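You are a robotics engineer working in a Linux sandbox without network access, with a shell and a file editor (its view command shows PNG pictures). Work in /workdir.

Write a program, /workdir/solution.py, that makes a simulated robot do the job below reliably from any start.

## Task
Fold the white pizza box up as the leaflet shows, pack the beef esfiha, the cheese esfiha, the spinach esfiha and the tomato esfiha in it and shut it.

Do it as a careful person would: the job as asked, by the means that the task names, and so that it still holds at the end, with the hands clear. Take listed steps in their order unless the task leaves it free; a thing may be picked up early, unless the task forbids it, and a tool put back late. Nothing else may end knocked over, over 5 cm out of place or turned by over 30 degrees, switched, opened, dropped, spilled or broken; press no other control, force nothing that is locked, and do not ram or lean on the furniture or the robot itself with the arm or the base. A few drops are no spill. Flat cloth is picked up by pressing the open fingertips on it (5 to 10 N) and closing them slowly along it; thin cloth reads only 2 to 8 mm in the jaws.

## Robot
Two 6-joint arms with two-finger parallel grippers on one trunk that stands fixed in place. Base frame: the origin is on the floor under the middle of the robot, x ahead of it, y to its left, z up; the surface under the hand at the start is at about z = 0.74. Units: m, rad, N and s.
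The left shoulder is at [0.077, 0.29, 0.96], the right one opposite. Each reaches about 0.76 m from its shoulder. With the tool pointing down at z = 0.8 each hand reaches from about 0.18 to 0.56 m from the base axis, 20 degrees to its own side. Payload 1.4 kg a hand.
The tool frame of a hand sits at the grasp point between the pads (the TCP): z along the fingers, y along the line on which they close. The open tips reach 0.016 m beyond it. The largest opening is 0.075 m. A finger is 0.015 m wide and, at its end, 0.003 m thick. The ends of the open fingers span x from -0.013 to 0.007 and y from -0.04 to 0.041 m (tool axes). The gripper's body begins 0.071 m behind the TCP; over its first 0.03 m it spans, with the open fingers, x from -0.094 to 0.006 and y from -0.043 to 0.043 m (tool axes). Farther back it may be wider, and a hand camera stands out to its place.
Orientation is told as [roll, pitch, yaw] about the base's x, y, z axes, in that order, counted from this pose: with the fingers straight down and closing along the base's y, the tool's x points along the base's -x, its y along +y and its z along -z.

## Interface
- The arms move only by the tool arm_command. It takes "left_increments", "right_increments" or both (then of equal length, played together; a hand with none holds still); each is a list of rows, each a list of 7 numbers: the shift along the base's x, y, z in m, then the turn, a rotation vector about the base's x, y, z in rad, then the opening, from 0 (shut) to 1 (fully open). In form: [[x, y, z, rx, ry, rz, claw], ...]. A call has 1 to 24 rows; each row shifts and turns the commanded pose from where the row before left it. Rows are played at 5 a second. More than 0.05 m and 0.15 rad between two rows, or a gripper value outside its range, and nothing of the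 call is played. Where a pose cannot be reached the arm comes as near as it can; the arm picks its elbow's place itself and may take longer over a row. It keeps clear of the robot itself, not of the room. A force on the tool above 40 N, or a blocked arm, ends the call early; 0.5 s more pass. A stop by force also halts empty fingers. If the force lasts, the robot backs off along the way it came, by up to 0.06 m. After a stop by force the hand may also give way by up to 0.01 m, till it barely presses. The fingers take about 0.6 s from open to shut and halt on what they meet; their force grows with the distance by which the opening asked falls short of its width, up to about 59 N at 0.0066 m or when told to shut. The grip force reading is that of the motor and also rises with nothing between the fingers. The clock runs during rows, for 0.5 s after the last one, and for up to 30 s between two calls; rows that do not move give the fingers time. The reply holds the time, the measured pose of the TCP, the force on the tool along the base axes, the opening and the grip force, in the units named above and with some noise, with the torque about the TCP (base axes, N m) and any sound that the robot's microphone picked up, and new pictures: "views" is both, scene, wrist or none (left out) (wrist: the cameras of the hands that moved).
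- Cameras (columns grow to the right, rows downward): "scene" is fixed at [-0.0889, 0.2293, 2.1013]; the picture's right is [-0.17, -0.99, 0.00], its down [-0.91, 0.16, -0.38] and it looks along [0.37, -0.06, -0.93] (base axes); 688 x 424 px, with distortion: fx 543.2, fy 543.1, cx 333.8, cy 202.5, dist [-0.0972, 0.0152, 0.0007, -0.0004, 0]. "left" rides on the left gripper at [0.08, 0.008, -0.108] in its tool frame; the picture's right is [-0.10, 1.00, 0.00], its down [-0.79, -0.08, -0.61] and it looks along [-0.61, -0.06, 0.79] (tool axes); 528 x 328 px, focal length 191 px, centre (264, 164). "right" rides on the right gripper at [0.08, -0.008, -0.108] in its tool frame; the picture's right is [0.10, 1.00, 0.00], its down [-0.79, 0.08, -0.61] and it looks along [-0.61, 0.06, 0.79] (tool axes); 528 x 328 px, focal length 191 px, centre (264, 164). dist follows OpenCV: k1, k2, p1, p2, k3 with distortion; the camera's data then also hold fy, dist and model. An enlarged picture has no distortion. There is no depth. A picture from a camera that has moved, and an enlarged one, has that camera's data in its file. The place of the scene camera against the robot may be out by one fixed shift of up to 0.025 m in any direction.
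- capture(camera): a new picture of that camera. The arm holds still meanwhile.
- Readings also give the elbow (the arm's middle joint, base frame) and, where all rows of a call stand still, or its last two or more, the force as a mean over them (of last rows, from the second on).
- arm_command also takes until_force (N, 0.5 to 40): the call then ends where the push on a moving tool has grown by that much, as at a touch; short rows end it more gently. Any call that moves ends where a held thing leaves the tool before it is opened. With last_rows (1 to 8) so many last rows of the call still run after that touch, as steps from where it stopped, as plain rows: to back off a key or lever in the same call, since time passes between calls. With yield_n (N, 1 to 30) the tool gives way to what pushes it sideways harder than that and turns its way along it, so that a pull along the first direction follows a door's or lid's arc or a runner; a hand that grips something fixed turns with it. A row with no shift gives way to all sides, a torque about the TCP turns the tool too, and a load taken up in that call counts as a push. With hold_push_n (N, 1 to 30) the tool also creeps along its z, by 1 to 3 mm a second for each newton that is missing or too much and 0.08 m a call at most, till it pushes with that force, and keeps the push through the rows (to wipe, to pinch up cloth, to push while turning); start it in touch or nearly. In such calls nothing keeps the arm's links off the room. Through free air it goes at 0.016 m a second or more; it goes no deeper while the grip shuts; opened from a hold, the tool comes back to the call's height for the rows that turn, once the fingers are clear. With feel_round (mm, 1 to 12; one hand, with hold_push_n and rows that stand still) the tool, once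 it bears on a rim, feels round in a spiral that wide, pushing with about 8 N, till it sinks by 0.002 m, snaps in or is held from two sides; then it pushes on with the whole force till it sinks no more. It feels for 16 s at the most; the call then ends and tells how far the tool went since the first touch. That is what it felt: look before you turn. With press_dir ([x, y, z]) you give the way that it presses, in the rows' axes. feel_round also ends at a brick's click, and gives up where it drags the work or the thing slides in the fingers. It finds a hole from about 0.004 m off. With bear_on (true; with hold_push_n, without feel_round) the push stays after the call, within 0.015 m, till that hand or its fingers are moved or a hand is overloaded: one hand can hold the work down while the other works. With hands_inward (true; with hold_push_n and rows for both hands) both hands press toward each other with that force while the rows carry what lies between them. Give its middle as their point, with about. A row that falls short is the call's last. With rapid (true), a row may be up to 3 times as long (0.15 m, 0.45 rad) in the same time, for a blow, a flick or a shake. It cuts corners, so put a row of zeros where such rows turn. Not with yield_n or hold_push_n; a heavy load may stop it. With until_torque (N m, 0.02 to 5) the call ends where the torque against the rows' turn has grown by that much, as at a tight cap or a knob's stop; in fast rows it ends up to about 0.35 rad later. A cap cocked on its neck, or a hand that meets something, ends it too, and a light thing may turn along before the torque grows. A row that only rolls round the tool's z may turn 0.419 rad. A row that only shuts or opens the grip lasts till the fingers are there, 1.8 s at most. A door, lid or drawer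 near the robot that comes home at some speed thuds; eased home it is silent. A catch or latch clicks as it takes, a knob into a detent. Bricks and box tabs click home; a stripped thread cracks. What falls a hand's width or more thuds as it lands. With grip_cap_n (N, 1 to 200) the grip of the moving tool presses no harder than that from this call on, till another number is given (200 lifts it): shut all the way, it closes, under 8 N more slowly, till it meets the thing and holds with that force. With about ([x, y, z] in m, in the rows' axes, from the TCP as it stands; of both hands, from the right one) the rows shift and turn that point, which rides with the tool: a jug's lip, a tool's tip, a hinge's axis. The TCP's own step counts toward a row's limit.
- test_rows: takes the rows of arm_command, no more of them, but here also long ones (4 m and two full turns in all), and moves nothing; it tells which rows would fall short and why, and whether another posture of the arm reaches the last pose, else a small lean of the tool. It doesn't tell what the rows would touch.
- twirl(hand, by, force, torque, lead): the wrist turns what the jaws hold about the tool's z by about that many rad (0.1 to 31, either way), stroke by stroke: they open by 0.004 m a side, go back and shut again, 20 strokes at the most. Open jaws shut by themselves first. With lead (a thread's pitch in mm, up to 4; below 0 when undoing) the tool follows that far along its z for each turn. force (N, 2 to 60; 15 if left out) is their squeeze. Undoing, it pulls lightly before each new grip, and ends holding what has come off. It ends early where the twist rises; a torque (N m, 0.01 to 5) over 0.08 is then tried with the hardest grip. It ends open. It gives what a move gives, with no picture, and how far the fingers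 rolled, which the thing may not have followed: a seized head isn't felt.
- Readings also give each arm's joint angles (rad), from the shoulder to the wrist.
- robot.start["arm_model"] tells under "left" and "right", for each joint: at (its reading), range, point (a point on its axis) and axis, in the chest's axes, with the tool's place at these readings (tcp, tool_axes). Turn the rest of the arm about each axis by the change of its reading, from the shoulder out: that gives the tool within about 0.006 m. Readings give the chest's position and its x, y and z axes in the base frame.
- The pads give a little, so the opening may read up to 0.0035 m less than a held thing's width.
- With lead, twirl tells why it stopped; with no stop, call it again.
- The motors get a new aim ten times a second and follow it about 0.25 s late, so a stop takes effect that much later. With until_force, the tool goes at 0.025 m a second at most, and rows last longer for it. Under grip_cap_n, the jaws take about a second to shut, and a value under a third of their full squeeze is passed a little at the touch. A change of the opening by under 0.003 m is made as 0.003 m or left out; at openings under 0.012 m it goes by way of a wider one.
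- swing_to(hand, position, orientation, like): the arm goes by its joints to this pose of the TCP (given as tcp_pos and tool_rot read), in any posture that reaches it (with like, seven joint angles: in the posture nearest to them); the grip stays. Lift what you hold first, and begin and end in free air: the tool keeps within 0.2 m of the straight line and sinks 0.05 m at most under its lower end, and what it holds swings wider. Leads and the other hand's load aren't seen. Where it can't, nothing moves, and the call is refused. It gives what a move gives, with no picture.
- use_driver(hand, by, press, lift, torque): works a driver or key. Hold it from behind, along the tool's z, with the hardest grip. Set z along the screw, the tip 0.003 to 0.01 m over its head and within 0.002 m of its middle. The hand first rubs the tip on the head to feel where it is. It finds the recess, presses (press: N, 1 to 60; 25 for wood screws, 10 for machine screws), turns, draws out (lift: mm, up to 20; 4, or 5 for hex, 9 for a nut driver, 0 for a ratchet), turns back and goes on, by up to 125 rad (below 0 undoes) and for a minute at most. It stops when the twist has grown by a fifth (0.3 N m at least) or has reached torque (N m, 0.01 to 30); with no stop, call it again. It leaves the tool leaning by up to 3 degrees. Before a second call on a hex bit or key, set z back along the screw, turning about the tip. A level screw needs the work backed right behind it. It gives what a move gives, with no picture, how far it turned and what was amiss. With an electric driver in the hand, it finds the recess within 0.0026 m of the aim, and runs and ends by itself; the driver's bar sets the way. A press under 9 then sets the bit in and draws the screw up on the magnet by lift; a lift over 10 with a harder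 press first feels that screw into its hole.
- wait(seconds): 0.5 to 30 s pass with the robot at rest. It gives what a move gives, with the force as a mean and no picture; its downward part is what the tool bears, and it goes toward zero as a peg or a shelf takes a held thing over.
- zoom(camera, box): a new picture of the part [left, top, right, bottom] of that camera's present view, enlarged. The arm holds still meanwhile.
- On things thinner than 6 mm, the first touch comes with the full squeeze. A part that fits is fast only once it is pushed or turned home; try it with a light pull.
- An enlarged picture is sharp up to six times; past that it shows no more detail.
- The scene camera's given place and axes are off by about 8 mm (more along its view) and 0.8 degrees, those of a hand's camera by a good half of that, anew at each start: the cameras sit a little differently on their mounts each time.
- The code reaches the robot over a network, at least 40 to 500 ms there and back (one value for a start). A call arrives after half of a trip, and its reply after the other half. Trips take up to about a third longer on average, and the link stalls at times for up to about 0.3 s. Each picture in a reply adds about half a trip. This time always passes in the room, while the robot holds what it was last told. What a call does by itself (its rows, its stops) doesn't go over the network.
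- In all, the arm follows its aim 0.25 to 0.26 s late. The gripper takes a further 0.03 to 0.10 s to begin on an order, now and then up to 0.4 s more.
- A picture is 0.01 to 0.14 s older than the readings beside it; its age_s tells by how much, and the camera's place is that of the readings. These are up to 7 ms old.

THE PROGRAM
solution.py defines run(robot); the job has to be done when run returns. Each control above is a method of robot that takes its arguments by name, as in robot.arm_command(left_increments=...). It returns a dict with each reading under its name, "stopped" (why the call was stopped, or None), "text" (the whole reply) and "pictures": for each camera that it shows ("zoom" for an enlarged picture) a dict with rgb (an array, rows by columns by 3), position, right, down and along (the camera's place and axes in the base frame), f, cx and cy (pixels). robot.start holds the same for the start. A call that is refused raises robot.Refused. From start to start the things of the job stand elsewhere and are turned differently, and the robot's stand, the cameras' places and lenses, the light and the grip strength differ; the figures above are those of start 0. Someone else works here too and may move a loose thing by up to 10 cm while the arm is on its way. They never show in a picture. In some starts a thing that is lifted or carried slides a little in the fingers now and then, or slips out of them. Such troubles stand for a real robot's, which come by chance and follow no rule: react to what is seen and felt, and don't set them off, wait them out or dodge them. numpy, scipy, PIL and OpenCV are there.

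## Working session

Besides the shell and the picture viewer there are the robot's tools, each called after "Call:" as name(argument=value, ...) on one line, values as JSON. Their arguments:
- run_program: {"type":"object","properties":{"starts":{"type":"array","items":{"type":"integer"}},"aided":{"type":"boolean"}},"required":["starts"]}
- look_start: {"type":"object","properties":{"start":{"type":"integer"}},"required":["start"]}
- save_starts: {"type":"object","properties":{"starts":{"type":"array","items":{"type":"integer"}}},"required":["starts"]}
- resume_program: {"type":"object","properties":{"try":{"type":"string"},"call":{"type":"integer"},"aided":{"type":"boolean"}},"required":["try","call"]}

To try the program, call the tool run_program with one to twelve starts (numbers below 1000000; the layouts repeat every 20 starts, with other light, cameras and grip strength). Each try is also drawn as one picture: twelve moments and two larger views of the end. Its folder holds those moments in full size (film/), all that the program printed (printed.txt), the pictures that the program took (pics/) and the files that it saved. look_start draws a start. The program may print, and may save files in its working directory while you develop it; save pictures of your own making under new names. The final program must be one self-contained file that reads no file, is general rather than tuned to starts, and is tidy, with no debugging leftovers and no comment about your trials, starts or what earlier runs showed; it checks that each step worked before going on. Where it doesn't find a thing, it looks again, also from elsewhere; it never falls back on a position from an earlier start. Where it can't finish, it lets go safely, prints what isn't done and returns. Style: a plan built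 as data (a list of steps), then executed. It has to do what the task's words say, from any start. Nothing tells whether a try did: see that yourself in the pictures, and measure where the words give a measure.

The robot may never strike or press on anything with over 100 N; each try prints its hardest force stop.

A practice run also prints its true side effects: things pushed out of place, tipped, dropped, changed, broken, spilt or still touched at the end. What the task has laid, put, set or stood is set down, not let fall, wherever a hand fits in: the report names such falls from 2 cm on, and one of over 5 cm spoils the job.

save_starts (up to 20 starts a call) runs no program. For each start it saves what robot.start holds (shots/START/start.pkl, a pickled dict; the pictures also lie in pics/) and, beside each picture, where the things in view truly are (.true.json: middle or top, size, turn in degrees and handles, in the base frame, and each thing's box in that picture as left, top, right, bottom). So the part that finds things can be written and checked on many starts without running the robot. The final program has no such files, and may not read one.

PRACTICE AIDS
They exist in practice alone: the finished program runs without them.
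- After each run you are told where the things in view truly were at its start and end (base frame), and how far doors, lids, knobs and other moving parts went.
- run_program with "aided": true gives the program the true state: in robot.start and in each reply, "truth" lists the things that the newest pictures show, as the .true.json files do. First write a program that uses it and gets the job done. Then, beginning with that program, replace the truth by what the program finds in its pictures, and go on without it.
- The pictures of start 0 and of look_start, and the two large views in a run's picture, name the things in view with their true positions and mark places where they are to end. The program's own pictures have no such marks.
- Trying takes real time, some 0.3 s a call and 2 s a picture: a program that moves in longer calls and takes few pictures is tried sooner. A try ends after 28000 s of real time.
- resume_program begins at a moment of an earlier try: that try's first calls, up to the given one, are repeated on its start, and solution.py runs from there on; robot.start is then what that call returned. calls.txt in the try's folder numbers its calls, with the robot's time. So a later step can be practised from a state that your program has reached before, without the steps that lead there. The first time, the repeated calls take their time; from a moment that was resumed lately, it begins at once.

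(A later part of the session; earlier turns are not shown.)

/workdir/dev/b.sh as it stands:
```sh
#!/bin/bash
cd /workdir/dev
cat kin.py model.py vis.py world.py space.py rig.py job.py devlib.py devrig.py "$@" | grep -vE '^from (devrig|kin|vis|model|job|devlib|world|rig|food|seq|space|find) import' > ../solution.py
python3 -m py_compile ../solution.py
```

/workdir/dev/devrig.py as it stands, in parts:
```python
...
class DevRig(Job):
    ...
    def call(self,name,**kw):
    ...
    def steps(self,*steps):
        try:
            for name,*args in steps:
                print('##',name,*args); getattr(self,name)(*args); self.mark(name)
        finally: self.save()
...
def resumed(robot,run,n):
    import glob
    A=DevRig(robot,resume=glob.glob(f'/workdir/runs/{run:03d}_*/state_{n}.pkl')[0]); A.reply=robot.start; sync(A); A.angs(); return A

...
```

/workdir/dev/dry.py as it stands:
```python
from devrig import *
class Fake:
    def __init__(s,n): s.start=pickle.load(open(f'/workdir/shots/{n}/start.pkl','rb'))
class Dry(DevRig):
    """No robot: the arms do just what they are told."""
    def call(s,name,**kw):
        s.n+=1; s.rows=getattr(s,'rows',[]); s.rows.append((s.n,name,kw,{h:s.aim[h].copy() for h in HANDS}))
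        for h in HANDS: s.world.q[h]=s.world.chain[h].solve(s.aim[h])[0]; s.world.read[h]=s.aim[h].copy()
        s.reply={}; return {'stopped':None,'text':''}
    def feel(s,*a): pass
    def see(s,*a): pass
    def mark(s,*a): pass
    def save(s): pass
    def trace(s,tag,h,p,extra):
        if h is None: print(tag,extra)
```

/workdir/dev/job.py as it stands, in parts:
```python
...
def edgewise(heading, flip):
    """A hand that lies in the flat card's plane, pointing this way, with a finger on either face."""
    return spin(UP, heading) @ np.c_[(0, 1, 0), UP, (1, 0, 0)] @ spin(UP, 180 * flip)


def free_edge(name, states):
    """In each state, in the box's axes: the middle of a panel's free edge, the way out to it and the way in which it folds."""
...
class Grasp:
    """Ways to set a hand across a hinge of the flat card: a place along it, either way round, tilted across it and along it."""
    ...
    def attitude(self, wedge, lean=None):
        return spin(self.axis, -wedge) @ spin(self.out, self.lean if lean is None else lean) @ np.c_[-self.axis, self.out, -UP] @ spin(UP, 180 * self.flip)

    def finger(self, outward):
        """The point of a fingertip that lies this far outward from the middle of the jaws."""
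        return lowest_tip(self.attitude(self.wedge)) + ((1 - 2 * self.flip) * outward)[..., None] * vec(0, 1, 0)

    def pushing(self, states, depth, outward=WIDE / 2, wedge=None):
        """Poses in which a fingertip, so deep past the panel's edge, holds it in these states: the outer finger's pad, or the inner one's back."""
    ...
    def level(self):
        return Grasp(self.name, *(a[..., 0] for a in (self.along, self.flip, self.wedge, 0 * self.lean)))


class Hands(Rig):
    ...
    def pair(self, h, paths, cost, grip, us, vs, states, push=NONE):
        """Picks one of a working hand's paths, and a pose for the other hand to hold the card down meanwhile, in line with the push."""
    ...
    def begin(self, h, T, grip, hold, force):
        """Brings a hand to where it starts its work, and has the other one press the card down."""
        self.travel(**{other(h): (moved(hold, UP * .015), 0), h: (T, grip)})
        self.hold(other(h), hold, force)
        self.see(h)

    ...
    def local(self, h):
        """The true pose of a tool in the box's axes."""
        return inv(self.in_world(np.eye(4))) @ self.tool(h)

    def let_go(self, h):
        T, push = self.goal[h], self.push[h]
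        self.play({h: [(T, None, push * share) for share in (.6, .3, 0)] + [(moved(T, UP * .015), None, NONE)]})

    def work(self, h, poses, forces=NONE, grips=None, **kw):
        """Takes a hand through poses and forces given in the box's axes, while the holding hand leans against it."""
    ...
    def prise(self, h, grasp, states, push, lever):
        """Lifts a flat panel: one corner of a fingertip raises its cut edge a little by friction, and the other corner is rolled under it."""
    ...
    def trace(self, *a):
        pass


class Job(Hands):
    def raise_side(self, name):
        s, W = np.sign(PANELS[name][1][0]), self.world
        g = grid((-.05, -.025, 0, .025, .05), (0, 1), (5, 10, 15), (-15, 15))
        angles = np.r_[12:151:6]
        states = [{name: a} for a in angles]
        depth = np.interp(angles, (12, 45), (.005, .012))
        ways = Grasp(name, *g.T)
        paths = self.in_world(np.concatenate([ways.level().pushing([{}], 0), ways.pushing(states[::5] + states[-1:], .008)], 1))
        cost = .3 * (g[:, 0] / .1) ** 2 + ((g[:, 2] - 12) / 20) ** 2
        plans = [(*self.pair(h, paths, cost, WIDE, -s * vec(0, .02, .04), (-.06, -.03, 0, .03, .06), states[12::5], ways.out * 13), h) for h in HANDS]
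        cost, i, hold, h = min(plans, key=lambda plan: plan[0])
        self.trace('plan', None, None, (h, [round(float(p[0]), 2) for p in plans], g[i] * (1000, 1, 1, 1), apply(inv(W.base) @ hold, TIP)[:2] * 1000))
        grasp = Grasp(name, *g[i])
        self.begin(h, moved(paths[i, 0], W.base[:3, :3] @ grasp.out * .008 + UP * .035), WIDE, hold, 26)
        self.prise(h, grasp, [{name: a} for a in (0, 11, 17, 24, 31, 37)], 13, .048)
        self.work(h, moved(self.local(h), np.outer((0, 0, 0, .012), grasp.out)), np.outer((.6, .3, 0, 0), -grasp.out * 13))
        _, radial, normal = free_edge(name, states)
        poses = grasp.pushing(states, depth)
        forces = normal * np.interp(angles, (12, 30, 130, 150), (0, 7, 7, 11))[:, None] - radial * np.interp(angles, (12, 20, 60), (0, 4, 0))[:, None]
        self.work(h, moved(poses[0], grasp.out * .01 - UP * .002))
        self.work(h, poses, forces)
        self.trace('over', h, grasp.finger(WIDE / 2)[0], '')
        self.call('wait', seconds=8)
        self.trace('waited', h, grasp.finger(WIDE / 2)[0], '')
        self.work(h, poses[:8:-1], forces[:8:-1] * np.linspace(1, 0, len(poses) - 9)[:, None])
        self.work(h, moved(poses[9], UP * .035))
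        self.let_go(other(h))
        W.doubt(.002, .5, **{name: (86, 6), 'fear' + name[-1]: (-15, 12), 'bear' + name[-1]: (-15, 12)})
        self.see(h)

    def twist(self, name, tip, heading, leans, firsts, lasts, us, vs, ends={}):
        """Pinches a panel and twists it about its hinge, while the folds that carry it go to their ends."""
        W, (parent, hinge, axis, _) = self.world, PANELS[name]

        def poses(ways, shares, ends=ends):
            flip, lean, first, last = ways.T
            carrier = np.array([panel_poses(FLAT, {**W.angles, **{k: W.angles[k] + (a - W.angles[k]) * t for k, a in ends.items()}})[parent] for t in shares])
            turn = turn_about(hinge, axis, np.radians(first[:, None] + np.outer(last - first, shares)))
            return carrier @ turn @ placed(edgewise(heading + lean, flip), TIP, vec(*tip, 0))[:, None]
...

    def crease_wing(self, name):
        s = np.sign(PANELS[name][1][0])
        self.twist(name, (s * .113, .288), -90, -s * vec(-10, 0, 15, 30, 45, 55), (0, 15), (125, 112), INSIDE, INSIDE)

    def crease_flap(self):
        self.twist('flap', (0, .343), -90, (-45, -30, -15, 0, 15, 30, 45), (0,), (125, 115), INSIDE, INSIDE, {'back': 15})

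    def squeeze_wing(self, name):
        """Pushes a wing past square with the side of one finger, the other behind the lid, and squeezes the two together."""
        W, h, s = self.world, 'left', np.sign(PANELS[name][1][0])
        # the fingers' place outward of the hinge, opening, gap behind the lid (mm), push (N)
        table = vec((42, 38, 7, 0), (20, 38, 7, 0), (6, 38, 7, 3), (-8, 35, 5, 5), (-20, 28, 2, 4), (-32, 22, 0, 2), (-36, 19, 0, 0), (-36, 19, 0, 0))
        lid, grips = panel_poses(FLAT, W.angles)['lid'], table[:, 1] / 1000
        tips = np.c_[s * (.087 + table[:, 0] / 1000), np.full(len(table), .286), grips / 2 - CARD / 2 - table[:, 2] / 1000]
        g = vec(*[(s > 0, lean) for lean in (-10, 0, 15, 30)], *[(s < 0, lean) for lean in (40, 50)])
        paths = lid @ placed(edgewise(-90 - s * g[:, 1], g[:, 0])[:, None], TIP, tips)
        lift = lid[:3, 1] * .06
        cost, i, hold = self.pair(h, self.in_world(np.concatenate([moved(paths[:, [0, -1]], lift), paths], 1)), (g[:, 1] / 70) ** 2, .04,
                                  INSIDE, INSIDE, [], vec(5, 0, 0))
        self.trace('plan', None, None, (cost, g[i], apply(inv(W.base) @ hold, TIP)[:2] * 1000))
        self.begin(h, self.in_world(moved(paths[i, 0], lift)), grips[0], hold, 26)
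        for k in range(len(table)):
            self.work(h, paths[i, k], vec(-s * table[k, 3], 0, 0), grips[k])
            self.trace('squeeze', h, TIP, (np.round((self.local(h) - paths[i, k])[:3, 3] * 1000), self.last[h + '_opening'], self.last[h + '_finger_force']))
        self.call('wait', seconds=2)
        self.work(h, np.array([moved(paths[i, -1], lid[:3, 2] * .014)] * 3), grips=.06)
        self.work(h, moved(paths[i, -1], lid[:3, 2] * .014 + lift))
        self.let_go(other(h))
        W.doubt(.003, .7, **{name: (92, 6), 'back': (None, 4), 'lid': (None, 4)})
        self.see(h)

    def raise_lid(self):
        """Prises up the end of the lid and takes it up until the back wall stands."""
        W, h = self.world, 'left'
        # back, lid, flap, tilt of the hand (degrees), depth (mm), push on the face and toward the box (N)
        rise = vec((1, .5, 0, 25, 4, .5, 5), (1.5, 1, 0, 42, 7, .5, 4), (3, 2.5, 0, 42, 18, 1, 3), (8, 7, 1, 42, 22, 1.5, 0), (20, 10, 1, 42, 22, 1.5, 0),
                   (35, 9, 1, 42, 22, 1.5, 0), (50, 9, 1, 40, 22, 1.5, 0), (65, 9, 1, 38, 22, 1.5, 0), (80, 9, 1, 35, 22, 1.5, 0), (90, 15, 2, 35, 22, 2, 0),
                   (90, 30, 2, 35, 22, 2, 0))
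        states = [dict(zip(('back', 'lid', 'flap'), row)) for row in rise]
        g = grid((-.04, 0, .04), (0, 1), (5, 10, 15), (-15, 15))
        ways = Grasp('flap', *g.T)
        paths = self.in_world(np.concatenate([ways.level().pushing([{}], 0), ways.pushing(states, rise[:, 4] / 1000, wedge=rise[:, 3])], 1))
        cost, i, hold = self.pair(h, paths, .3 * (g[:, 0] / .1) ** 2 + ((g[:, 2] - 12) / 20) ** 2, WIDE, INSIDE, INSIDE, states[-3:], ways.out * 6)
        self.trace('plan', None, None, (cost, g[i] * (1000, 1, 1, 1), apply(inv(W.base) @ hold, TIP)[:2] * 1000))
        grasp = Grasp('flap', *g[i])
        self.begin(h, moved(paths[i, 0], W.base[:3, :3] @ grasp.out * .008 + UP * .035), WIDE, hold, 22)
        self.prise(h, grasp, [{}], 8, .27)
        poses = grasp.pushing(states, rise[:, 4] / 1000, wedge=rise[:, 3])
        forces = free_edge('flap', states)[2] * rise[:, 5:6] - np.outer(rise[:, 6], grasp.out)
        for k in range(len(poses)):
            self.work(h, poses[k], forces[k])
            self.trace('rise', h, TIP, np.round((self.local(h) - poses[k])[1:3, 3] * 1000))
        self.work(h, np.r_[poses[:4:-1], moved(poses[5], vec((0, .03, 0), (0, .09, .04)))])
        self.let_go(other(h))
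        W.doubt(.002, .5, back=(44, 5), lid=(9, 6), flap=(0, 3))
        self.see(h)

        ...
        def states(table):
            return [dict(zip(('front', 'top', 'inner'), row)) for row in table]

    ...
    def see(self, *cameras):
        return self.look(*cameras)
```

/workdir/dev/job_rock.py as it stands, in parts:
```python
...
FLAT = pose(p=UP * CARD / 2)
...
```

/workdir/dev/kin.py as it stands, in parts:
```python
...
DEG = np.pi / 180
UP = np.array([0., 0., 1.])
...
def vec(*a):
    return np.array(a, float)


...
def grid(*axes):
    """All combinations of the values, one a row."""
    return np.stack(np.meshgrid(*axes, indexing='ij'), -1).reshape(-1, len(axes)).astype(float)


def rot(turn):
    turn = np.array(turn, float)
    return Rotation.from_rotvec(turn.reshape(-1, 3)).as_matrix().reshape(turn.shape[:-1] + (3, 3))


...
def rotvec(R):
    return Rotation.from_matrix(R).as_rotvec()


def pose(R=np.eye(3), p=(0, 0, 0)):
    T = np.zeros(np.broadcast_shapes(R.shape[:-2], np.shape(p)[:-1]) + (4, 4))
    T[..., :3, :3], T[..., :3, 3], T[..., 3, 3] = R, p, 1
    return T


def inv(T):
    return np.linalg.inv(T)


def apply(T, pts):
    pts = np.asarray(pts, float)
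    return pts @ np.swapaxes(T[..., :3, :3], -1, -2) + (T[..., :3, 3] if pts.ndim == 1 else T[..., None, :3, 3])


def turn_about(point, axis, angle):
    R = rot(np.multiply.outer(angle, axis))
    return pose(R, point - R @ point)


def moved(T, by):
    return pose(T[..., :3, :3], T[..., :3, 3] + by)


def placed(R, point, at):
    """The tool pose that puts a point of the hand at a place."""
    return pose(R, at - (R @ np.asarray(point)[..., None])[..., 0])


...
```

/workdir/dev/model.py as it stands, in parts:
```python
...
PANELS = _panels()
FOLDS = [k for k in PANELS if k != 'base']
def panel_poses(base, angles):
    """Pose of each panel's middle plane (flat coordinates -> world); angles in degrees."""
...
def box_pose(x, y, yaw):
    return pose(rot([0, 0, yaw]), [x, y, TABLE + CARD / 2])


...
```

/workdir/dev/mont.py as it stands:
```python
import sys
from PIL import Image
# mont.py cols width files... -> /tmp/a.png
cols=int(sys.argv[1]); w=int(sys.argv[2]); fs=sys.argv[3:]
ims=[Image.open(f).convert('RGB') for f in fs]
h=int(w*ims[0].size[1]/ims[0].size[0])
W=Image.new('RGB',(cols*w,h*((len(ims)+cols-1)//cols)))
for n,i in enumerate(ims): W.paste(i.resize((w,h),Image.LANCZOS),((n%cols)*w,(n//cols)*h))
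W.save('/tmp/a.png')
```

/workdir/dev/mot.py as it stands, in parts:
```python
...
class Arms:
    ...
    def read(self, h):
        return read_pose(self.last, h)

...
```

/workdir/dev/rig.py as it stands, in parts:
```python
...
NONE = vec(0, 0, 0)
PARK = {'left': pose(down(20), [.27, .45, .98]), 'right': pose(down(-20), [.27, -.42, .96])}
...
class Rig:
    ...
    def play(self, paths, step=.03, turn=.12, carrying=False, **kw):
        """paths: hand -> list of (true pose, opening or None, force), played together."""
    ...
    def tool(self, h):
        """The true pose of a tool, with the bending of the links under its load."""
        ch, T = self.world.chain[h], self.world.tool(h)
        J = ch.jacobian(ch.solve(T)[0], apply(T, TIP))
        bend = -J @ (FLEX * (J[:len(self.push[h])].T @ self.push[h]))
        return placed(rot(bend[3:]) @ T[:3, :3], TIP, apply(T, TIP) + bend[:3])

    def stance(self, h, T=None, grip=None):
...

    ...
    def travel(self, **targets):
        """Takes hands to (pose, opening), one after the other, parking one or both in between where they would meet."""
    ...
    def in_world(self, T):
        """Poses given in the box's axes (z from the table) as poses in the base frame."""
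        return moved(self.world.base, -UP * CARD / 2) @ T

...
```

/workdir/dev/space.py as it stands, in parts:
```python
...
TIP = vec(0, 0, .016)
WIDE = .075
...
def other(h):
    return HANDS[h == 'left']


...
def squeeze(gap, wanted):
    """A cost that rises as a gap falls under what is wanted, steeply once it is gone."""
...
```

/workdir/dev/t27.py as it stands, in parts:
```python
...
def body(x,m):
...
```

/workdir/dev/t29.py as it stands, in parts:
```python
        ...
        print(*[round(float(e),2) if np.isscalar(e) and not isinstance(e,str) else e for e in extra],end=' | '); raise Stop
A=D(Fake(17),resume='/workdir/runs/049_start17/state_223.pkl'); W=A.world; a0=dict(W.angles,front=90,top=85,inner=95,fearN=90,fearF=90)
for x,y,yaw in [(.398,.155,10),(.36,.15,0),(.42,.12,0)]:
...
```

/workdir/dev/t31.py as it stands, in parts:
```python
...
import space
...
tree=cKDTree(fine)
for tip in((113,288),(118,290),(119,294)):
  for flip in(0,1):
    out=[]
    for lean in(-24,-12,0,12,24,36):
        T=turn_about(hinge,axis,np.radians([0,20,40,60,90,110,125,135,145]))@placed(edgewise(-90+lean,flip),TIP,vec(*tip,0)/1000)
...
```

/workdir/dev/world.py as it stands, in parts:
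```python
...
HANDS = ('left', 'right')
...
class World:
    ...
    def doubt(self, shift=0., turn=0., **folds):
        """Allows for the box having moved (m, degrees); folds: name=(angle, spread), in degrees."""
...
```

```bash
cd /workdir/dev && cat > t30.py <<'E'
from dry import *
A=DevRig(Fake(17),resume='/workdir/runs/049_start17/state_223.pkl'); W=A.world
def room(name,back,lid):
    s=np.sign(PANELS[name][1][0]); parent,hinge,axis,_=PANELS[name]
    L=panel_poses(FLAT,dict(back=back,lid=lid))['lid']; ang=np.linspace(0,122,7)
    g=grid((s>0,),-s*vec(-5,0,12,24,36))
    P=A.in_world(L@turn_about(hinge,axis,np.radians(ang))[None]@placed(edgewise(-90+g[:,1],g[:,0]),TIP,vec(s*.118,.291,0))[:,None])
    P=np.concatenate([P[:,[0,-3]]@pose(p=-UP*.025),P],1)
    S=A.stance('left',P,.003); r=np.minimum(S.reach,S.body).min(1)
    g=grid((s>0,),-s*vec(-10,0,15,30))
    tips=vec(*[(s*(.087+u/1000),.29,.012) for u in(36,10,-12,-36)])
    P=L@placed(edgewise(-90+g[:,1],g[:,0])[:,None],TIP,tips); P=A.in_world(np.concatenate([moved(P[:,[0,-1]],L[:3,1]*.04),P],1))
    S=A.stance('left',P,.038); q=np.minimum(S.reach,S.body).min(1)
    return r.max()*1000,q.max()*1000
for lid in(24,33,43):
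  print('lid',lid)
  for x in(.34,.37,.41):
    for y in(.11,.15,.2):
        out=[]
        for yaw in(0,10,20,30):
            W.base=box_pose(x,y,yaw*DEG); out.append('%4.0f%4.0f%4.0f%4.0f |'%(*room('wingN',43,lid),*room('wingF',43,lid)))
        print(x,'%.2f'%y,*out)
E
python3 t30.py
```

```text
lid 24
0.34 0.11  -46 -70 -12  30 |  -47 -90   4  44 |  -56 -49  23  54 |  -39 -35  44  42 |
0.34 0.15  -78 -53 -25  22 |  -53 -69 -10  37 |  -58 -89   6  47 |  -55 -54  25  40 |
0.34 0.20  -74 -26 -41  10 |  -49 -43 -28  26 |  -58 -56 -11  38 |  -68 -79   5  47 |
0.37 0.11  -53 -74 -12  21 |  -60 -94   5  40 |  -44 -46  23  52 |  -27 -19  44  61 |
0.37 0.15  -85 -59 -29  12 |  -47 -75  -8  32 |  -62 -88   9  46 |  -46 -43  27  56 |
0.37 0.20  -68 -40 -38  -6 |  -83 -56 -24  21 |  -50 -72  -9  36 |  -57 -92   8  48 |
0.41 0.11  -76 -77 -18 -11 |  -77 -87   1  30 |  -21 -42  24  48 |   -3   3  44  60 |
0.41 0.15  -84 -64 -28 -14 |  -76 -81 -13  21 |  -45 -76  11  41 |  -29 -30  30  55 |
0.41 0.20  -81 -49 -41 -27 |  -82 -64 -27   5 |  -71 -82  -5  30 |  -49 -71  13  46 |
lid 33
0.34 0.11  -87 -97   4  32 |  -49 -57  21  42 |  -33 -26  34  49 |   -9  -5  49  53 |
0.34 0.15  -54 -79  -8  28 |  -64 -99   8  38 |  -48 -53  25  46 |  -33 -36  38  51 |
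0.34 0.20  -67 -47 -24  21 |  -63 -73  -9  32 |  -54 -95   6  40 |  -65 -63  24  47 |
0.37 0.11  -90 -97  -2  23 |  -34 -60  16  37 |  -23 -25  33  47 |    6   9  48  53 |
0.37 0.15  -50 -81 -14  18 |  -96 -94   8  33 |  -44 -59  25  43 |  -24 -19  38  50 |
0.37 0.20  -88 -60 -28  10 |  -49 -80  -8  26 |  -63 -95   8  37 |  -50 -58  26  46 |
0.41 0.11  -93 -98 -15 -10 |  -32 -66  14  26 |   -6 -22  32  41 |   21  26  46  50 |
0.41 0.15  -75 -84 -17 -12 |  -82 -90   3  21 |  -24 -48  20  37 |   -4  -6  39  47 |
0.41 0.20  -97 -68 -26 -15 |  -74 -86 -11  11 |  -58 -85   5  30 |  -31 -44  23  42 |
lid 43
0.34 0.11  -45 -67  16  29 |  -32 -36  31  36 |   -1   5  36  41 |   25  23  40  43 |
0.34 0.15 -102 -99   7  29 |  -43 -48  20  36 |  -27 -29  35  40 |    4  -5  39  43 |
0.34 0.20  -49 -76  -6  28 |  -57-101  10  34 |  -47 -48  22  39 |  -31 -35  37  42 |
0.37 0.11  -49 -75  12  20 |  -23 -33  24  30 |    1  10  33  37 |   30  28  38  41 |
0.37 0.15 -102-101   3  20 |  -34 -59  19  29 |  -23 -27  32  36 |    8  14  37  41 |
0.37 0.20  -63 -83 -10  18 | -103 -98   5  27 |  -43 -49  21  34 |  -25 -28  34  39 |
0.41 0.11  -71 -82 -15 -10 |  -14 -46   8  16 |    5  -7  23  28 |   23  31  32  35 |
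0.41 0.15 -103-102 -16 -11 |  -39 -67   7  15 |  -15 -27  22  27 |   17  15  31  35 |
0.41 0.20  -68 -89 -16 -11 |  -95 -96   2  12 |  -23 -57  18  25 |  -18 -13  28  33 |
```

```bash
cd /workdir/dev && sed -i 's/for lean in(-24,-12,0,12,24,36):/for lean in((-80,-70,-60,-50,-40,-30) if flip==0 else (-80,-60,-45,-30,-12,0)):/; s/for tip in((113,288),(118,290),(119,294)):/for tip in((108,250),(110,280),(116,290)):/' t31.py && python3 t31.py
```

```text
(108, 250) 0 x->u 1 -80:[19 16|12 10 4] -70:[18 15|12 7 -1] -60:[17 14|5 -1 -1] -50:[16 3|-1 -1 -1] -40:[8 -1|-1 -1 -1] -30:[0 -1|-1 -1 -1]
(108, 250) 1 x->u -1 -80:[19 15|12 10 6] -60:[17 13|10 8 5] -45:[15 12|9 7 0] -30:[14 11|8 0 -1] -12:[5 5|-1 -1 -1] 0:[0 -1|-1 -1 -1]
(110, 280) 0 x->u 1 -80:[21 17|14 11 7] -70:[20 16|13 10 0] -60:[19 16|12 7 -1] -50:[18 14|4 0 -1] -40:[14 0|-1 -1 -1] -30:[5 -1|-1 -1 -1]
(110, 280) 1 x->u -1 -80:[21 17|14 11 8] -60:[19 15|12 9 6] -45:[17 14|11 8 0] -30:[16 13|10 2 -1] -12:[15 10|-1 -1 -1] 0:[15 -1|-1 -1 -1]
(116, 290) 0 x->u 1 -80:[27 23|19 15 11] -70:[26 22|18 15 5] -60:[25 21|17 13 0] -50:[24 20|11 4 -1] -40:[21 8|0 -1 -1] -30:[13 -1|-1 -1 -1]
(116, 290) 1 x->u -1 -80:[27 23|19 15 11] -60:[25 21|17 14 10] -45:[23 19|16 13 2] -30:[22 18|15 6 -1] -12:[21 16|1 0 -1] 0:[21 1|0 -1 -1]
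```

```bash
cd /workdir/dev && sed -i 's/for lid in(24,33,43):/for lid in(12,22,32):/; s/for yaw in(0,10,20,30):/for yaw in(30,40,50,60):/; s/for x in(.34,.37,.41):/for x in(.37,.41,.44):/; s/for y in(.11,.15,.2):/for y in(.08,.12,.16):/' t30.py && python3 t30.py
```

```text
lid 12
0.37 0.08  -32 -34  35  51 |  -11 -19  52  31 |    2  -2  34  13 |   13  11  17  -2 |
0.37 0.12  -52 -55  19  41 |  -42 -40  38  22 |  -15 -34  39   8 |    2  -9  18 -12 |
0.37 0.16  -66 -64   8  50 |  -45 -52  24  29 |  -34 -47  38  14 |   -8 -36  20  -6 |
0.41 0.08  -16 -13  37  73 |    2  -2  64  57 |    7   9  59  43 |   16  13  41  28 |
0.41 0.12  -39 -37  20  67 |  -19 -26  44  55 |    2  -9  52  35 |    8   6  39  23 |
0.41 0.16  -65 -83   4  57 |  -39 -39  25  46 |  -20 -23  50  28 |    2 -14  47  14 |
0.44 0.08   -9  -0  39  76 |   13  13  65  66 |   22  29  62  57 |   28  25  52  52 |
0.44 0.12  -36 -28  24  67 |   -4  -6  47  67 |    3  11  64  57 |   22  19  58  47 |
0.44 0.16  -62 -70   9  57 |  -19 -25  30  72 |   -9 -10  56  55 |    2  -0  55  38 |
lid 22
0.37 0.08  -15 -11  53  67 |   18  13  66  61 |   28  23  48  43 |   30  28  38  25 |
0.37 0.12  -37 -27  36  61 |   -8 -12  55  48 |   25  -2  44  48 |   28  23  39  21 |
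0.37 0.16  -57 -53  19  55 |  -42 -41  40  42 |   -0 -19  54  36 |   23  -3  40  29 |
0.41 0.08    8  15  51  67 |   27  31  71  72 |   36  36  69  63 |   38  34  52  52 |
0.41 0.12  -13 -12  38  61 |    2   5  56  69 |   26  25  68  61 |   34  31  50  47 |
0.41 0.16  -36 -39  23  54 |  -22 -16  44  64 |    4   7  62  59 |   29  18  50  54 |
0.44 0.08   25  18  47  65 |   41  42  71  75 |   48  51  79  68 |   55  50  69  63 |
0.44 0.12    3  -6  39  59 |   19  20  56  70 |   38  47  74  69 |   48  51  69  65 |
0.44 0.16  -20 -37  26  52 |   -2   6  47  64 |   14  20  64  72 |   45  37  67  60 |
lid 32
0.37 0.08   24  30  52  56 |   39  40  58  57 |   43  40  59  53 |   42  40  53  46 |
0.37 0.12   -6  -1  47  54 |   13  23  54  55 |   35  35  57  52 |   41  39  49  44 |
0.37 0.16  -34 -27  35  50 |  -11  -6  50  54 |   15  14  54  52 |   34  27  49  41 |
0.41 0.08   37  36  50  54 |   53  45  57  59 |   59  51  61  58 |   58  54  61  53 |
0.41 0.12   10  19  46  51 |   37  40  54  57 |   52  46  59  58 |   58  50  60  54 |
0.41 0.16  -15 -18  34  47 |   14  18  50  54 |   29  37  56  57 |   45  44  59  54 |
0.44 0.08   36  24  46  50 |   53  43  55  58 |   61  54  62  61 |   63  57  63  57 |
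0.44 0.12   19   7  42  47 |   39  37  52  56 |   56  46  59  60 |   61  52  62  58 |
0.44 0.16    1 -16  35  43 |   25  32  48  53 |   50  44  56  58 |   55  49  61  58 |
```

```bash
cd /workdir && ls shots/1 shots/1/pics; python3 - <<'E'
import json,glob
for s in range(20):
    seen={}
    for f in glob.glob(f'shots/{s}/pics/*.true.json'):
        d=json.load(open(f))
        L=d if isinstance(d,list) else d.get('things',d)
        for t in L: seen[t['name']]=t
    if s==1: print([ (k,list(v)) for k,v in seen.items()][:3])
    print(s,*['%s %s %s'%(k[:10],[round(x,2) for x in (v.get('middle') or v.get('top'))[:2]],v.get('turn')) for k,v in seen.items() if 'esfiha' not in k],sep=' | ')
E
cd dev; python3 mont.py 3 520 ../shots/1/pics/*scene.png ../shots/4/pics/*scene.png ../shots/17/pics/*scene.png ../shots/6/pics/*scene.png ../shots/2/pics/*scene.png ../shots/13/pics/*scene.png
```

```text
shots/1:
pics
start.pkl

shots/1/pics:
000_left.json
000_left.png
000_left.true.json
000_right.json
000_right.png
000_right.true.json
000_scene.json
000_scene.png
000_scene.true.jsonTraceback (most recent call last):
  File "<stdin>", line 9, in <module>
TypeError: 'NoneType' object is not subscriptable
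```

View /tmp/a.png

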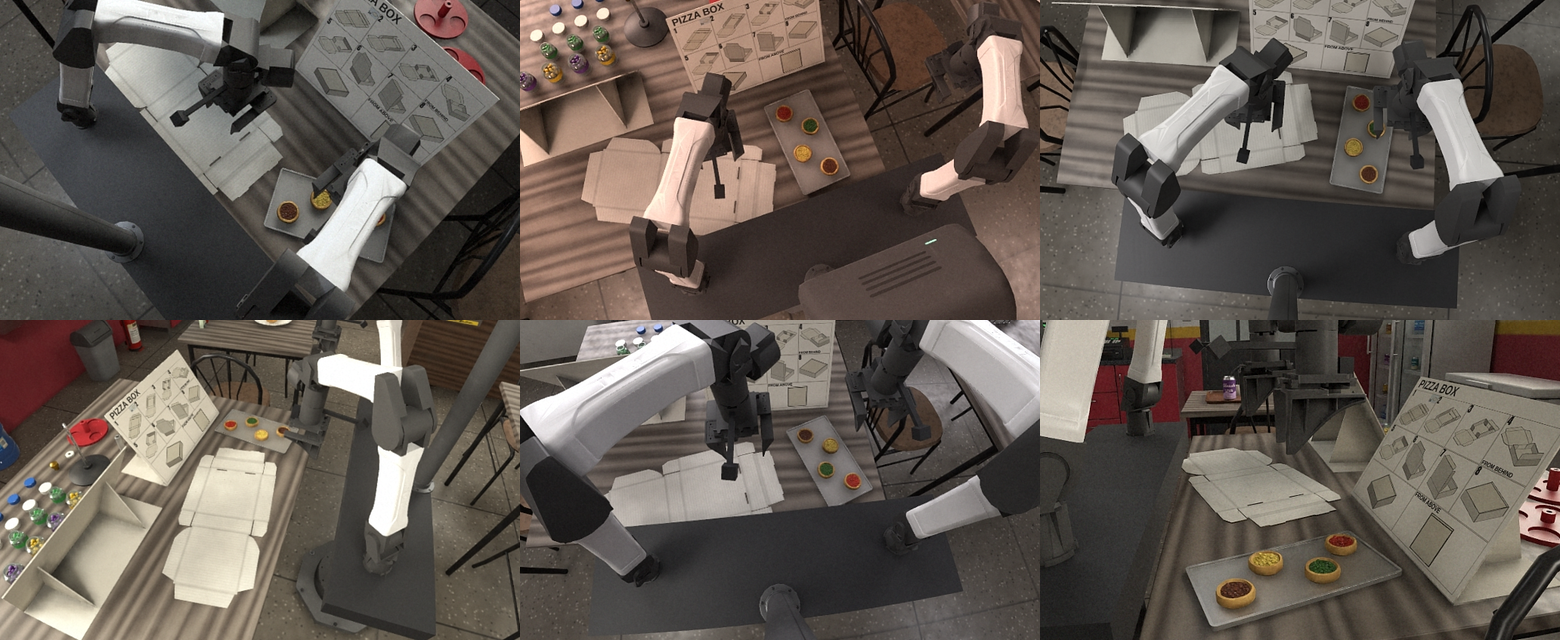

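```bash
cd /workdir/dev && cat > t30.py <<'E'
from dry import *
A=DevRig(Fake(17),resume='/workdir/runs/049_start17/state_223.pkl'); W=A.world
def room(name,back,lid):
    s=np.sign(PANELS[name][1][0]); parent,hinge,axis,_=PANELS[name]
    L=panel_poses(FLAT,dict(back=back,lid=lid))['lid']; ang=np.linspace(0,122,7)
    g=vec(*[(s>0,-s*l) for l in(-5,0,12,24,36)],*[(s<0,-s*l) for l in(45,55,65)])
    P=A.in_world(L@turn_about(hinge,axis,np.radians(ang))[None]@placed(edgewise(-90+g[:,1],g[:,0]),TIP,vec(s*.118,.291,0))[:,None])
    P=np.concatenate([P[:,[0,-3]]@pose(p=-UP*.025),P],1)
    S=A.stance('left',P,.003); r=np.minimum(S.reach,S.body).min(1)
    g=vec(*[(s>0,-s*l) for l in(-10,0,15,30)],*[(s<0,-s*l) for l in(40,50)])
    tips=vec(*[(s*(.087+u/1000),.29,.012) for u in(36,10,-12,-36)])
    P=L@placed(edgewise(-90+g[:,1],g[:,0])[:,None],TIP,tips); P=A.in_world(np.concatenate([moved(P[:,[0,-1]],L[:3,1]*.04),P],1))
    S=A.stance('left',P,.038); q=np.minimum(S.reach,S.body).min(1)
    return r.max()*1000,q.max()*1000
for lid in(10,22,33):
  print('lid',lid)
  for x in(.33,.36,.41):
    for y in(.11,.15,.19):
        out=[]
        for yaw in(-10,0,10,20,30):
            W.base=box_pose(x,y,yaw*DEG); out.append('%4.0f%4.0f%4.0f%4.0f |'%(*room('wingN',43,lid),*room('wingF',43,lid)))
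        print(x,'%.2f'%y,*out)
E
python3 t30.py
```

```text
lid 10
0.33 0.11  -32  10 -55  -8 |  -41 -31 -42  22 |  -45 -40 -13  40 |  -58 -55   9  40 |  -45 -59  24  17 |
0.33 0.15  -11  26 -66 -33 |  -53  -0 -54   8 |  -53 -26 -29  28 |  -52 -42  -8  42 |  -50 -65   9  31 |
0.33 0.19    9  22 -77 -37 |  -31  19 -56  -9 |  -43  -5 -55  15 |  -52 -31 -25  31 |  -48 -46 -10  39 |
0.36 0.11  -11  23 -53 -25 |  -31 -34 -39  14 |  -51 -49 -24  38 |  -51 -50   3  54 |  -50 -58  23  43 |
0.36 0.15   11  36 -64 -31 |  -34   1 -52  -4 |  -41 -35 -39  25 |  -45 -44 -10  43 |  -57 -55  11  36 |
0.36 0.19   12  25 -74 -48 |   -9  31 -63 -31 |  -54 -10 -51  10 |  -45 -30 -27  31 |  -49 -39  -2  45 |
0.41 0.11    2  48 -69 -61 |   -6  -4 -40 -16 |  -42 -51 -19  29 |  -31 -35  -1  53 |  -38 -38  20  69 |
0.41 0.15    2  48 -82 -75 |    0  22 -55 -28 |  -35 -36 -32  13 |  -48 -58 -15  41 |  -55 -44   5  59 |
0.41 0.19    2  38 -97 -90 |    7  38 -65 -46 |  -23  -6 -44 -15 |  -45 -47 -29  27 |  -51 -47 -11  48 |
lid 22
0.33 0.11  -32 -27 -31  12 |  -49 -58 -16  31 |  -50 -47  -0  45 |  -57 -58  18  54 |  -45 -45  39  41 |
0.33 0.15  -32   9 -43   2 |  -47 -37 -30  23 |  -50 -60 -15  37 |  -57 -58   3  47 |  -56 -57  19  34 |
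0.33 0.19  -20  32 -55 -12 |  -52   0 -43  13 |  -54 -40 -30  28 |  -48 -53  -7  40 |  -65 -59   8  40 |
0.36 0.11  -17 -10 -31 -13 |  -55 -67 -16  24 |  -42 -38   1  41 |  -50 -32  19  54 |  -37 -32  40  53 |
0.36 0.15  -13  21 -42 -21 |  -28 -36 -28  14 |  -55 -59 -13  33 |  -40 -46   4  47 |  -53 -52  22  53 |
0.36 0.19    6  43 -53 -24 |  -31   1 -40   2 |  -43 -43 -26  24 |  -53 -57 -11  38 |  -52 -45   6  49 |
0.41 0.11   -2  31 -52 -44 |  -28 -20 -21 -12 |  -36 -31   1  31 |  -29   4  21  49 |   -7  -4  42  62 |
0.41 0.15    1  54 -60 -52 |   -8  -5 -32 -15 |  -42 -49 -16  21 |  -34 -21   8  42 |  -33 -17  27  56 |
0.41 0.19    5  59 -70 -62 |    0  23 -42 -26 |  -36 -36 -27   7 |  -51 -53  -5  32 |  -41 -17  13  48 |
lid 33
0.33 0.11  -47 -54 -11  21 |  -53 -50   5  34 |  -51 -19  22  43 |  -33 -33  35  50 |  -17  -9  49  52 |
0.33 0.15  -42 -24 -23  17 |  -52 -56  -8  30 |  -49 -46   8  39 |  -53 -36  25  47 |  -36 -38  38  50 |
0.33 0.19  -27  13 -35  12 |  -59 -32 -21  25 |  -48 -60  -6  35 |  -50 -49   9  42 |  -53 -57  27  47 |
0.36 0.11  -37 -34 -17   6 |  -53 -50  -1  26 |  -42 -13  19  39 |  -28 -13  33  48 |    3   4  49  54 |
0.36 0.15  -33 -10 -27   1 |  -47 -56  -8  22 |  -46 -39   8  35 |  -51 -18  25  44 |  -26 -27  38  51 |
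0.36 0.19  -20  23 -34  -9 |  -41 -31 -20  16 |  -53 -63  -5  30 |  -50 -40  11  40 |  -49 -36  29  47 |
0.41 0.11  -16  13 -41 -34 |  -36 -17 -15 -10 |  -32  -2  14  26 |   -6  31  32  41 |   21  32  46  50 |
0.41 0.15   -5  28 -44 -36 |  -31 -20 -17 -12 |  -46 -31   3  21 |  -24   5  20  37 |   -4  11  39  47 |
0.41 0.19    1  53 -49 -41 |  -12  -2 -23 -13 |  -51 -45  -8  14 |  -44 -26   8  31 |  -28   3  26  43 |
```

```bash
cd /workdir/dev && cat > t32.py <<'E'
from dry import *
A=DevRig(Fake(17),resume='/workdir/runs/049_start17/state_223.pkl'); W=A.world; W.angles.update(front=90,top=85,inner=95,fearN=90,fearF=90)
def plan(name):
    s=np.sign(PANELS[name][1][0])
    g=grid(s*vec(.03,.015),(0,1),(5,10,15),(-15,15)); angles=np.r_[12:157:6]; states=[{name:a} for a in angles]
    ways=Grasp(name,*g.T)
    paths=A.in_world(np.concatenate([ways.level().pushing([{}],0),ways.pushing(states[::5]+states[-1:],.008)],1))
    cost=((g[:,2]-12)/20)**2
    c,i,hold=A.pair('left',paths,cost,WIDE,-s*vec(-.02,0,.02,.04,.06),(.17,.185,.2,.215),states[12::5],ways.out*13)
    S=A.stance('left',paths[i],WIDE); H=A.stance('right',hold,0)
    return '%5.1f[%3.0f %3.0f %3.0f v%3.0f t%2.0f]'%(c,S.reach.min()*1000,S.body.min()*1000,H.reach*1000,apply(inv(W.base)@hold,TIP)[1]*1000,np.degrees(np.arccos(-hold[2,2])))
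for x in(.35,.38,.42):
    for y in(.06,.115):
        for n in('wingN','wingF'):
            out=[]
            for yaw in(-15,0,15):
                W.base=box_pose(x,y,yaw*DEG); out.append(plan(n))
            print(x,'%.2f'%y,n,*out,flush=True)
E
python3 t32.py
```

```text
0.35 0.06 wingN   0.8[ 53  78  30 v185 t42]   0.9[ 22  15  16 v186 t34]  51.1[ 14 -28  57 v171 t50]
0.35 0.06 wingF   0.4[ 43 204  21 v200 t34]   0.4[ 49 153  39 v184 t24]   0.8[ 40  75  30 v171 t24]
0.35 0.12 wingN   1.2[ 60  78  32 v170 t42]   1.1[ 21  10  14 v169 t42]  52.9[ 10 -28  11 v171 t50]
0.35 0.12 wingF   0.7[ 26 215  12 v218 t50]   0.4[ 40 153  17 v201 t34]   0.9[ 54  74  44 v175 t42]
0.38 0.06 wingN   0.9[ 57 102  17 v174 t42]   1.0[ 25  40  19 v175 t42]   8.9[ 24   2  43 v171 t50]
0.38 0.06 wingF   0.6[ 30 234  33 v200 t34]   0.3[ 53 177  27 v199 t24]   0.5[ 34 103  72 v189 t34]
0.38 0.12 wingN   1.1[ 72 108  17 v170 t42]   1.4[ 39  45  14 v184 t42]   9.6[ 20  -2  62 v171 t50]
0.38 0.12 wingF   0.8[ 34 210  16 v203 t50]   0.4[ 47 177  15 v199 t34]   0.6[ 52  99  21 v189 t34]
0.42 0.06 wingN   1.1[ 73 142  15 v169 t42]   1.1[ 40  80  21 v168 t42]   1.1[ 11   7  11 v171 t34]
0.42 0.06 wingF   1.6[ 13 244  23 v183 t50]   0.3[ 39 217  23 v184 t24]   0.3[ 34 149  42 v202 t24]
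0.42 0.12 wingN   1.8[ 77 139  21 v169 t50]   1.4[ 44  80  31 v168 t50]   1.7[ 16   7  12 v197 t42]
0.42 0.12 wingF   1.8[ 22 244  12 v188 t50]   0.5[ 31 217  11 v189 t42]   0.3[ 46 148  18 v190 t34]
```

```bash
cd /workdir/dev && cp job.py job_twistwing.py && python3 - <<'E'
import re
s=open('job.py').read()
a=s.index("    def crease_wing(self, name):"); b=s.index("    def crease_flap(self):")
s=s[:a]+s[b:]
a=s.index("    def squeeze_wing(self, name):"); b=s.index("    def raise_lid(self):")
s=s[:a]+s[b:]
a=s.index("    def raise_side(self, name):"); b=s.index("    def twist(self")
s=s[:a]+'''    def fold_over(self, name, most, alongs, us, vs, hands):
        """Prises up a flat panel and takes it so far over that it springs back to upright."""
        W, lever = self.world, np.ptp(PANELS[name][3][:, 0])
        g = grid(alongs, (0, 1), (5, 10, 15), (-15, 15))
        angles = np.linspace(12, most, 24)
        states = [{name: a} for a in angles]
        depth = np.interp(angles, (12, 45), (.005, lever / 4))
        ways = Grasp(name, *g.T)
        paths = self.in_world(np.concatenate([ways.level().pushing([{}], 0), ways.pushing(states[::5] + states[-1:], .008)], 1))
        cost = .3 * (g[:, 0] / .1) ** 2 + ((g[:, 2] - 12) / 20) ** 2
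        plans = [(*self.pair(h, paths, cost, WIDE, us, vs, states[12::5], ways.out * 13), h) for h in hands]
        cost, i, hold, h = min(plans, key=lambda plan: plan[0])
        self.trace('plan', None, None, (h, [round(float(p[0]), 2) for p in plans], g[i] * (1000, 1, 1, 1), apply(inv(W.base) @ hold, TIP)[:2] * 1000))
        grasp = Grasp(name, *g[i])
        self.begin(h, moved(paths[i, 0], W.base[:3, :3] @ grasp.out * .008 + UP * .035), WIDE, hold, 26)
        self.prise(h, grasp, [{name: a} for a in (0, 11, 17, 24, 31, 37)], 13, lever)
        self.work(h, moved(self.local(h), np.outer((0, 0, 0, .012), grasp.out)), np.outer((.6, .3, 0, 0), -grasp.out * 13))
        _, radial, normal = free_edge(name, states)
        poses = grasp.pushing(states, depth)
        forces = normal * np.interp(angles, (12, 30, 130, 150), (0, 7, 7, 11))[:, None] - radial * np.interp(angles, (12, 20, 60), (0, 4, 0))[:, None]
        self.work(h, moved(poses[0], grasp.out * .01 - UP * .002))
        self.work(h, poses, forces)
        self.trace('over', h, grasp.finger(WIDE / 2)[0], '')
        self.call('wait', seconds=1)
        self.work(h, poses[:8:-1], forces[:8:-1] * np.linspace(1, 0, len(poses) - 9)[:, None])
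        self.work(h, moved(poses[9], UP * .035))
        self.let_go(other(h))
        W.doubt(.002, .5, **{name: (most * .6 - 3, 6)}, **{k: (-15, 12) for k in FOLDS if PANELS[k][0] == name})
        self.see(h)

    def raise_side(self, name):
        s = np.sign(PANELS[name][1][0])
        self.fold_over(name, 150, (-.05, -.025, 0, .025, .05), -s * vec(0, .02, .04), (-.06, -.03, 0, .03, .06), HANDS)

    def crease_wing(self, name):
        s = np.sign(PANELS[name][1][0])
        self.fold_over(name, 160, s * vec(.025, .01), -s * vec(-.02, 0, .02, .04, .06), (.175, .19, .205, .22), ['left'])

    def slide(self, name, target):
        """Takes the box by a standing wall and slides it to a new place."""
        W = self.world
        _, hinge, axis, _ = PANELS[name]
        g = grid((0, 1), (-.04, 0, .04), (-40, -20, 0, 20, 40))
        R = Grasp(name, *g.T[[1, 0]], 0 * g[:, 0], g[:, 2]).attitude(np.zeros((len(g), 1)))[:, 0]
        grasps = placed(R, TIP, hinge - np.cross(UP, axis) * .0035 * (name == 'front') + g[:, 1:2] * axis + UP * .024)
        shift = inv(W.base) @ target
        way = pose(rot(np.outer(np.linspace(0, 1, 5), rotvec(shift[:3, :3]))), np.outer(np.linspace(0, 1, 5), shift[:3, 3]))
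        paths, best = self.in_world(way @ grasps[:, None]), (np.inf,)
        for h in HANDS:
            S = self.stance(h, np.concatenate([moved(paths[:, [0, -1]], UP * .05), paths], 1), .04)
            cost = (g[:, 2] / 60) ** 2 + (g[:, 1] / .1) ** 2 + squeeze(S.reach.min(1), .02) + squeeze(S.body.min(1), .02)
            best = min(best, (cost.min(), cost.argmin(), h))
        cost, i, h = best
        self.trace('plan', None, None, (cost, h, g[i]))
        self.travel(**{other(h): (PARK[other(h)], None), h: (moved(paths[i, 0], UP * .045), .04)})
        self.see(h)
        self.work(h, np.array([grasps[i]] * 2))
        self.work(h, np.array([grasps[i]] * 6), grips=0, grip_cap_n=25)
        self.trace('pinched', h, TIP, self.last[h + '_opening'] * 1000)
        held = inv(self.tool(h)) @ W.base
        self.play({h: [(moved(T, UP * .003), None, NONE) for T in paths[i]] + [(paths[i, -1], None, NONE)]}, step=.012, turn=.06)
        now = self.tool(h) @ held
        W.base = box_pose(*now[:2, 3], np.arctan2(now[1, 0], now[0, 0]))
        self.play({h: [(paths[i, -1], .04, NONE)] * 3 + [(moved(paths[i, -1], UP * .05), None, NONE)]}, grip_cap_n=200)
        W.doubt(.004, 2)
        self.see(h)

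'''+s[b:]
open('job.py','w').write(s)
E
cat > e18.py <<'E'
def run(robot):
    A=resumed(robot,49,223); A.mute=('felt',)
    A.steps(('slide','front',box_pose(.385,.11,-4*DEG)),('crease_wing','wingF'),('crease_wing','wingN'))
E
sed -i "s/print('##',name,\*args)/print('##',name,*[a for a in args if isinstance(a,str)])/" devrig.py
cat > t33.py <<'E'
from dry import *
A=Dry(Fake(17),resume='/workdir/runs/049_start17/state_223.pkl'); W=A.world; W.angles.update(front=90,top=85,inner=95,fearN=90,fearF=90)
A.steps(('slide','front',box_pose(.385,.11,-4*DEG)),('crease_wing','wingF'),('crease_wing','wingN'),('raise_lid',),('crease_flap',))
E
python3 t33.py 2>&1 | tail -20; python3 - <<'E'
import json,glob
for f in glob.glob('/workdir/shots/17/pics/*scene.true.json'): print(open(f).read()[:1800].replace('\n','').replace('  ',''))
E
```

```text
## slide front
plan (np.float64(0.0), 'left', array([1., 0., 0.]))
## crease_wing wingF
plan ('left', [0.56], array([ 25.,   1.,  10., -15.]), array([-64.5, 193.8]))
Traceback (most recent call last):
  File "/workdir/dev/t33.py", line 3, in <module>
    A.steps(('slide','front',box_pose(.385,.11,-4*DEG)),('crease_wing','wingF'),('crease_wing','wingN'),('raise_lid',),('crease_flap',))
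    ~~~~~~~^^^^^^^^^^^^^^^^^^^^^^^^^^^^^^^^^^^^^^^^^^^^^^^^^^^^^^^^^^^^^^^^^^^^^^^^^^^^^^^^^^^^^^^^^^^^^^^^^^^^^^^^^^^^^^^^^^^^^^^^^^^^^
  File "/workdir/dev/devrig.py", line 64, in steps
    print('##',name,*[a for a in args if isinstance(a,str)]); getattr(self,name)(*args); self.mark(name)
                                                              ~~~~~~~~~~~~~~~~~~^^^^^^^
  File "/workdir/dev/job.py", line 208, in crease_wing
    self.fold_over(name, 160, s * vec(.025, .01), -s * vec(-.02, 0, .02, .04, .06), (.175, .19, .205, .22), ['left'])
    ~~~~~~~~~~~~~~^^^^^^^^^^^^^^^^^^^^^^^^^^^^^^^^^^^^^^^^^^^^^^^^^^^^^^^^^^^^^^^^^^^^^^^^^^^^^^^^^^^^^^^^^^^^^^^^^^^
  File "/workdir/dev/job.py", line 187, in fold_over
    self.prise(h, grasp, [{name: a} for a in (0, 11, 17, 24, 31, 37)], 13, lever)
    ~~~~~~~~~~^^^^^^^^^^^^^^^^^^^^^^^^^^^^^^^^^^^^^^^^^^^^^^^^^^^^^^^^^^^^^^^^^^^
  File "/workdir/dev/job.py", line 165, in prise
    raise Trouble('the edge slipped off the finger')
rig.Trouble: the edge slipped off the finger
{"time_s": 0.0, "things": [{"name": "white pizza box", "centre": [0.381, 0.153, 0.741], "size": [0.183, 0.193, 0.003], "yaw": 14.0, "tilt": 0, "foot_top_z": [0.74, 0.743], "box": [231, 136, 323, 209]}, {"name": "beef esfiha", "centre": [0.253, -0.211, 0.752], "size": [0.054, 0.054, 0.017], "yaw": -97.0, "tilt": 0, "foot_top_z": [0.744, 0.761], "box": [421, 219, 448, 244]}, {"name": "white pizza box inside", "top": [0.381, 0.155, 0.743], "size": [0.156, 0.156], "yaw": 14.0}, {"name": "cheese esfiha", "centre": [0.327, -0.163, 0.752], "size": [0.054, 0.054, 0.017], "yaw": -27.0, "tilt": 0, "foot_top_z": [0.744, 0.761], "box": [402, 183, 428, 208]}, {"name": "spinach esfiha", "centre": [0.388, -0.227, 0.752], "size": [0.054, 0.054, 0.017], "yaw": 43.0, "tilt":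 0, "foot_top_z": [0.744, 0.761], "box": [432, 159, 458, 183]}, {"name": "tomato esfiha", "centre": [0.462, -0.179, 0.752], "size": [0.054, 0.054, 0.017], "yaw": 113.0, "tilt": 0, "foot_top_z": [0.744, 0.761], "box": [412, 124, 437, 149]}, {"name": "esfiha tray", "centre": [0.358, -0.195, 0.744], "size": [0.155, 0.3, 0.008], "yaw": -97.0, "tilt": 0, "foot_top_z": [0.74, 0.748], "box": [383, 113, 467, 257]}, {"name": "white pizza box left side", "centre": [0.269, 0.125, 0.741], "moves": "turns", "axis": [-0.24, 0.97, 0.0], "pivot": [0.293, 0.131, 0.741], "now": 0.0, "shut_open": [90.0, 0.0], "box": [237, 194, 325, 230]}, {"name": "white pizza box left front ear", "centre": [0.299, 0.006, 0.741], "handles": [[0.314, -0.013, 0.741]], "moves": "turns", "axis": [-0.97, -0.24, 0.0], "pivot": [0.291, 0.035, 0.741], "now": -0.0, "shut_open": [90.0, 0.0], "box": [322, 192, 351, 215]}, {"name": "white pizza box front wall", "centre": [0.41, 0.036, 0.741], "moves": "turns", "axis": [-0.97, -0.24, 0.0], "pivot": [0.405, 0.059, 0.
```

```bash
cd /workdir/dev && sed -i 's/    def feel(s,\*a): pass/    def feel(s,*a): pass\n    def prise(s,*a): pass/' dry.py && python3 t33.py 2>&1 | tail -12 && ./b.sh e18.py
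```

```text
## slide front
plan (np.float64(0.0), 'left', array([1., 0., 0.]))
## crease_wing wingF
plan ('left', [0.56], array([ 25.,   1.,  10., -15.]), array([-64.5, 193.8]))
## crease_wing wingN
plan ('left', [1.59], array([-10.,   0.,  10.,  15.]), array([  5.7, 188.9]))
## raise_lid
plan (np.float64(0.7970090851077847), array([-40.,   0.,  10., -15.]), array([ 20. , -23.7]))
## crease_flap
plan ('left', [0.36, 933.04], array([  1.,  30.,   0., 125.]), array([0. , 0.1]))
```

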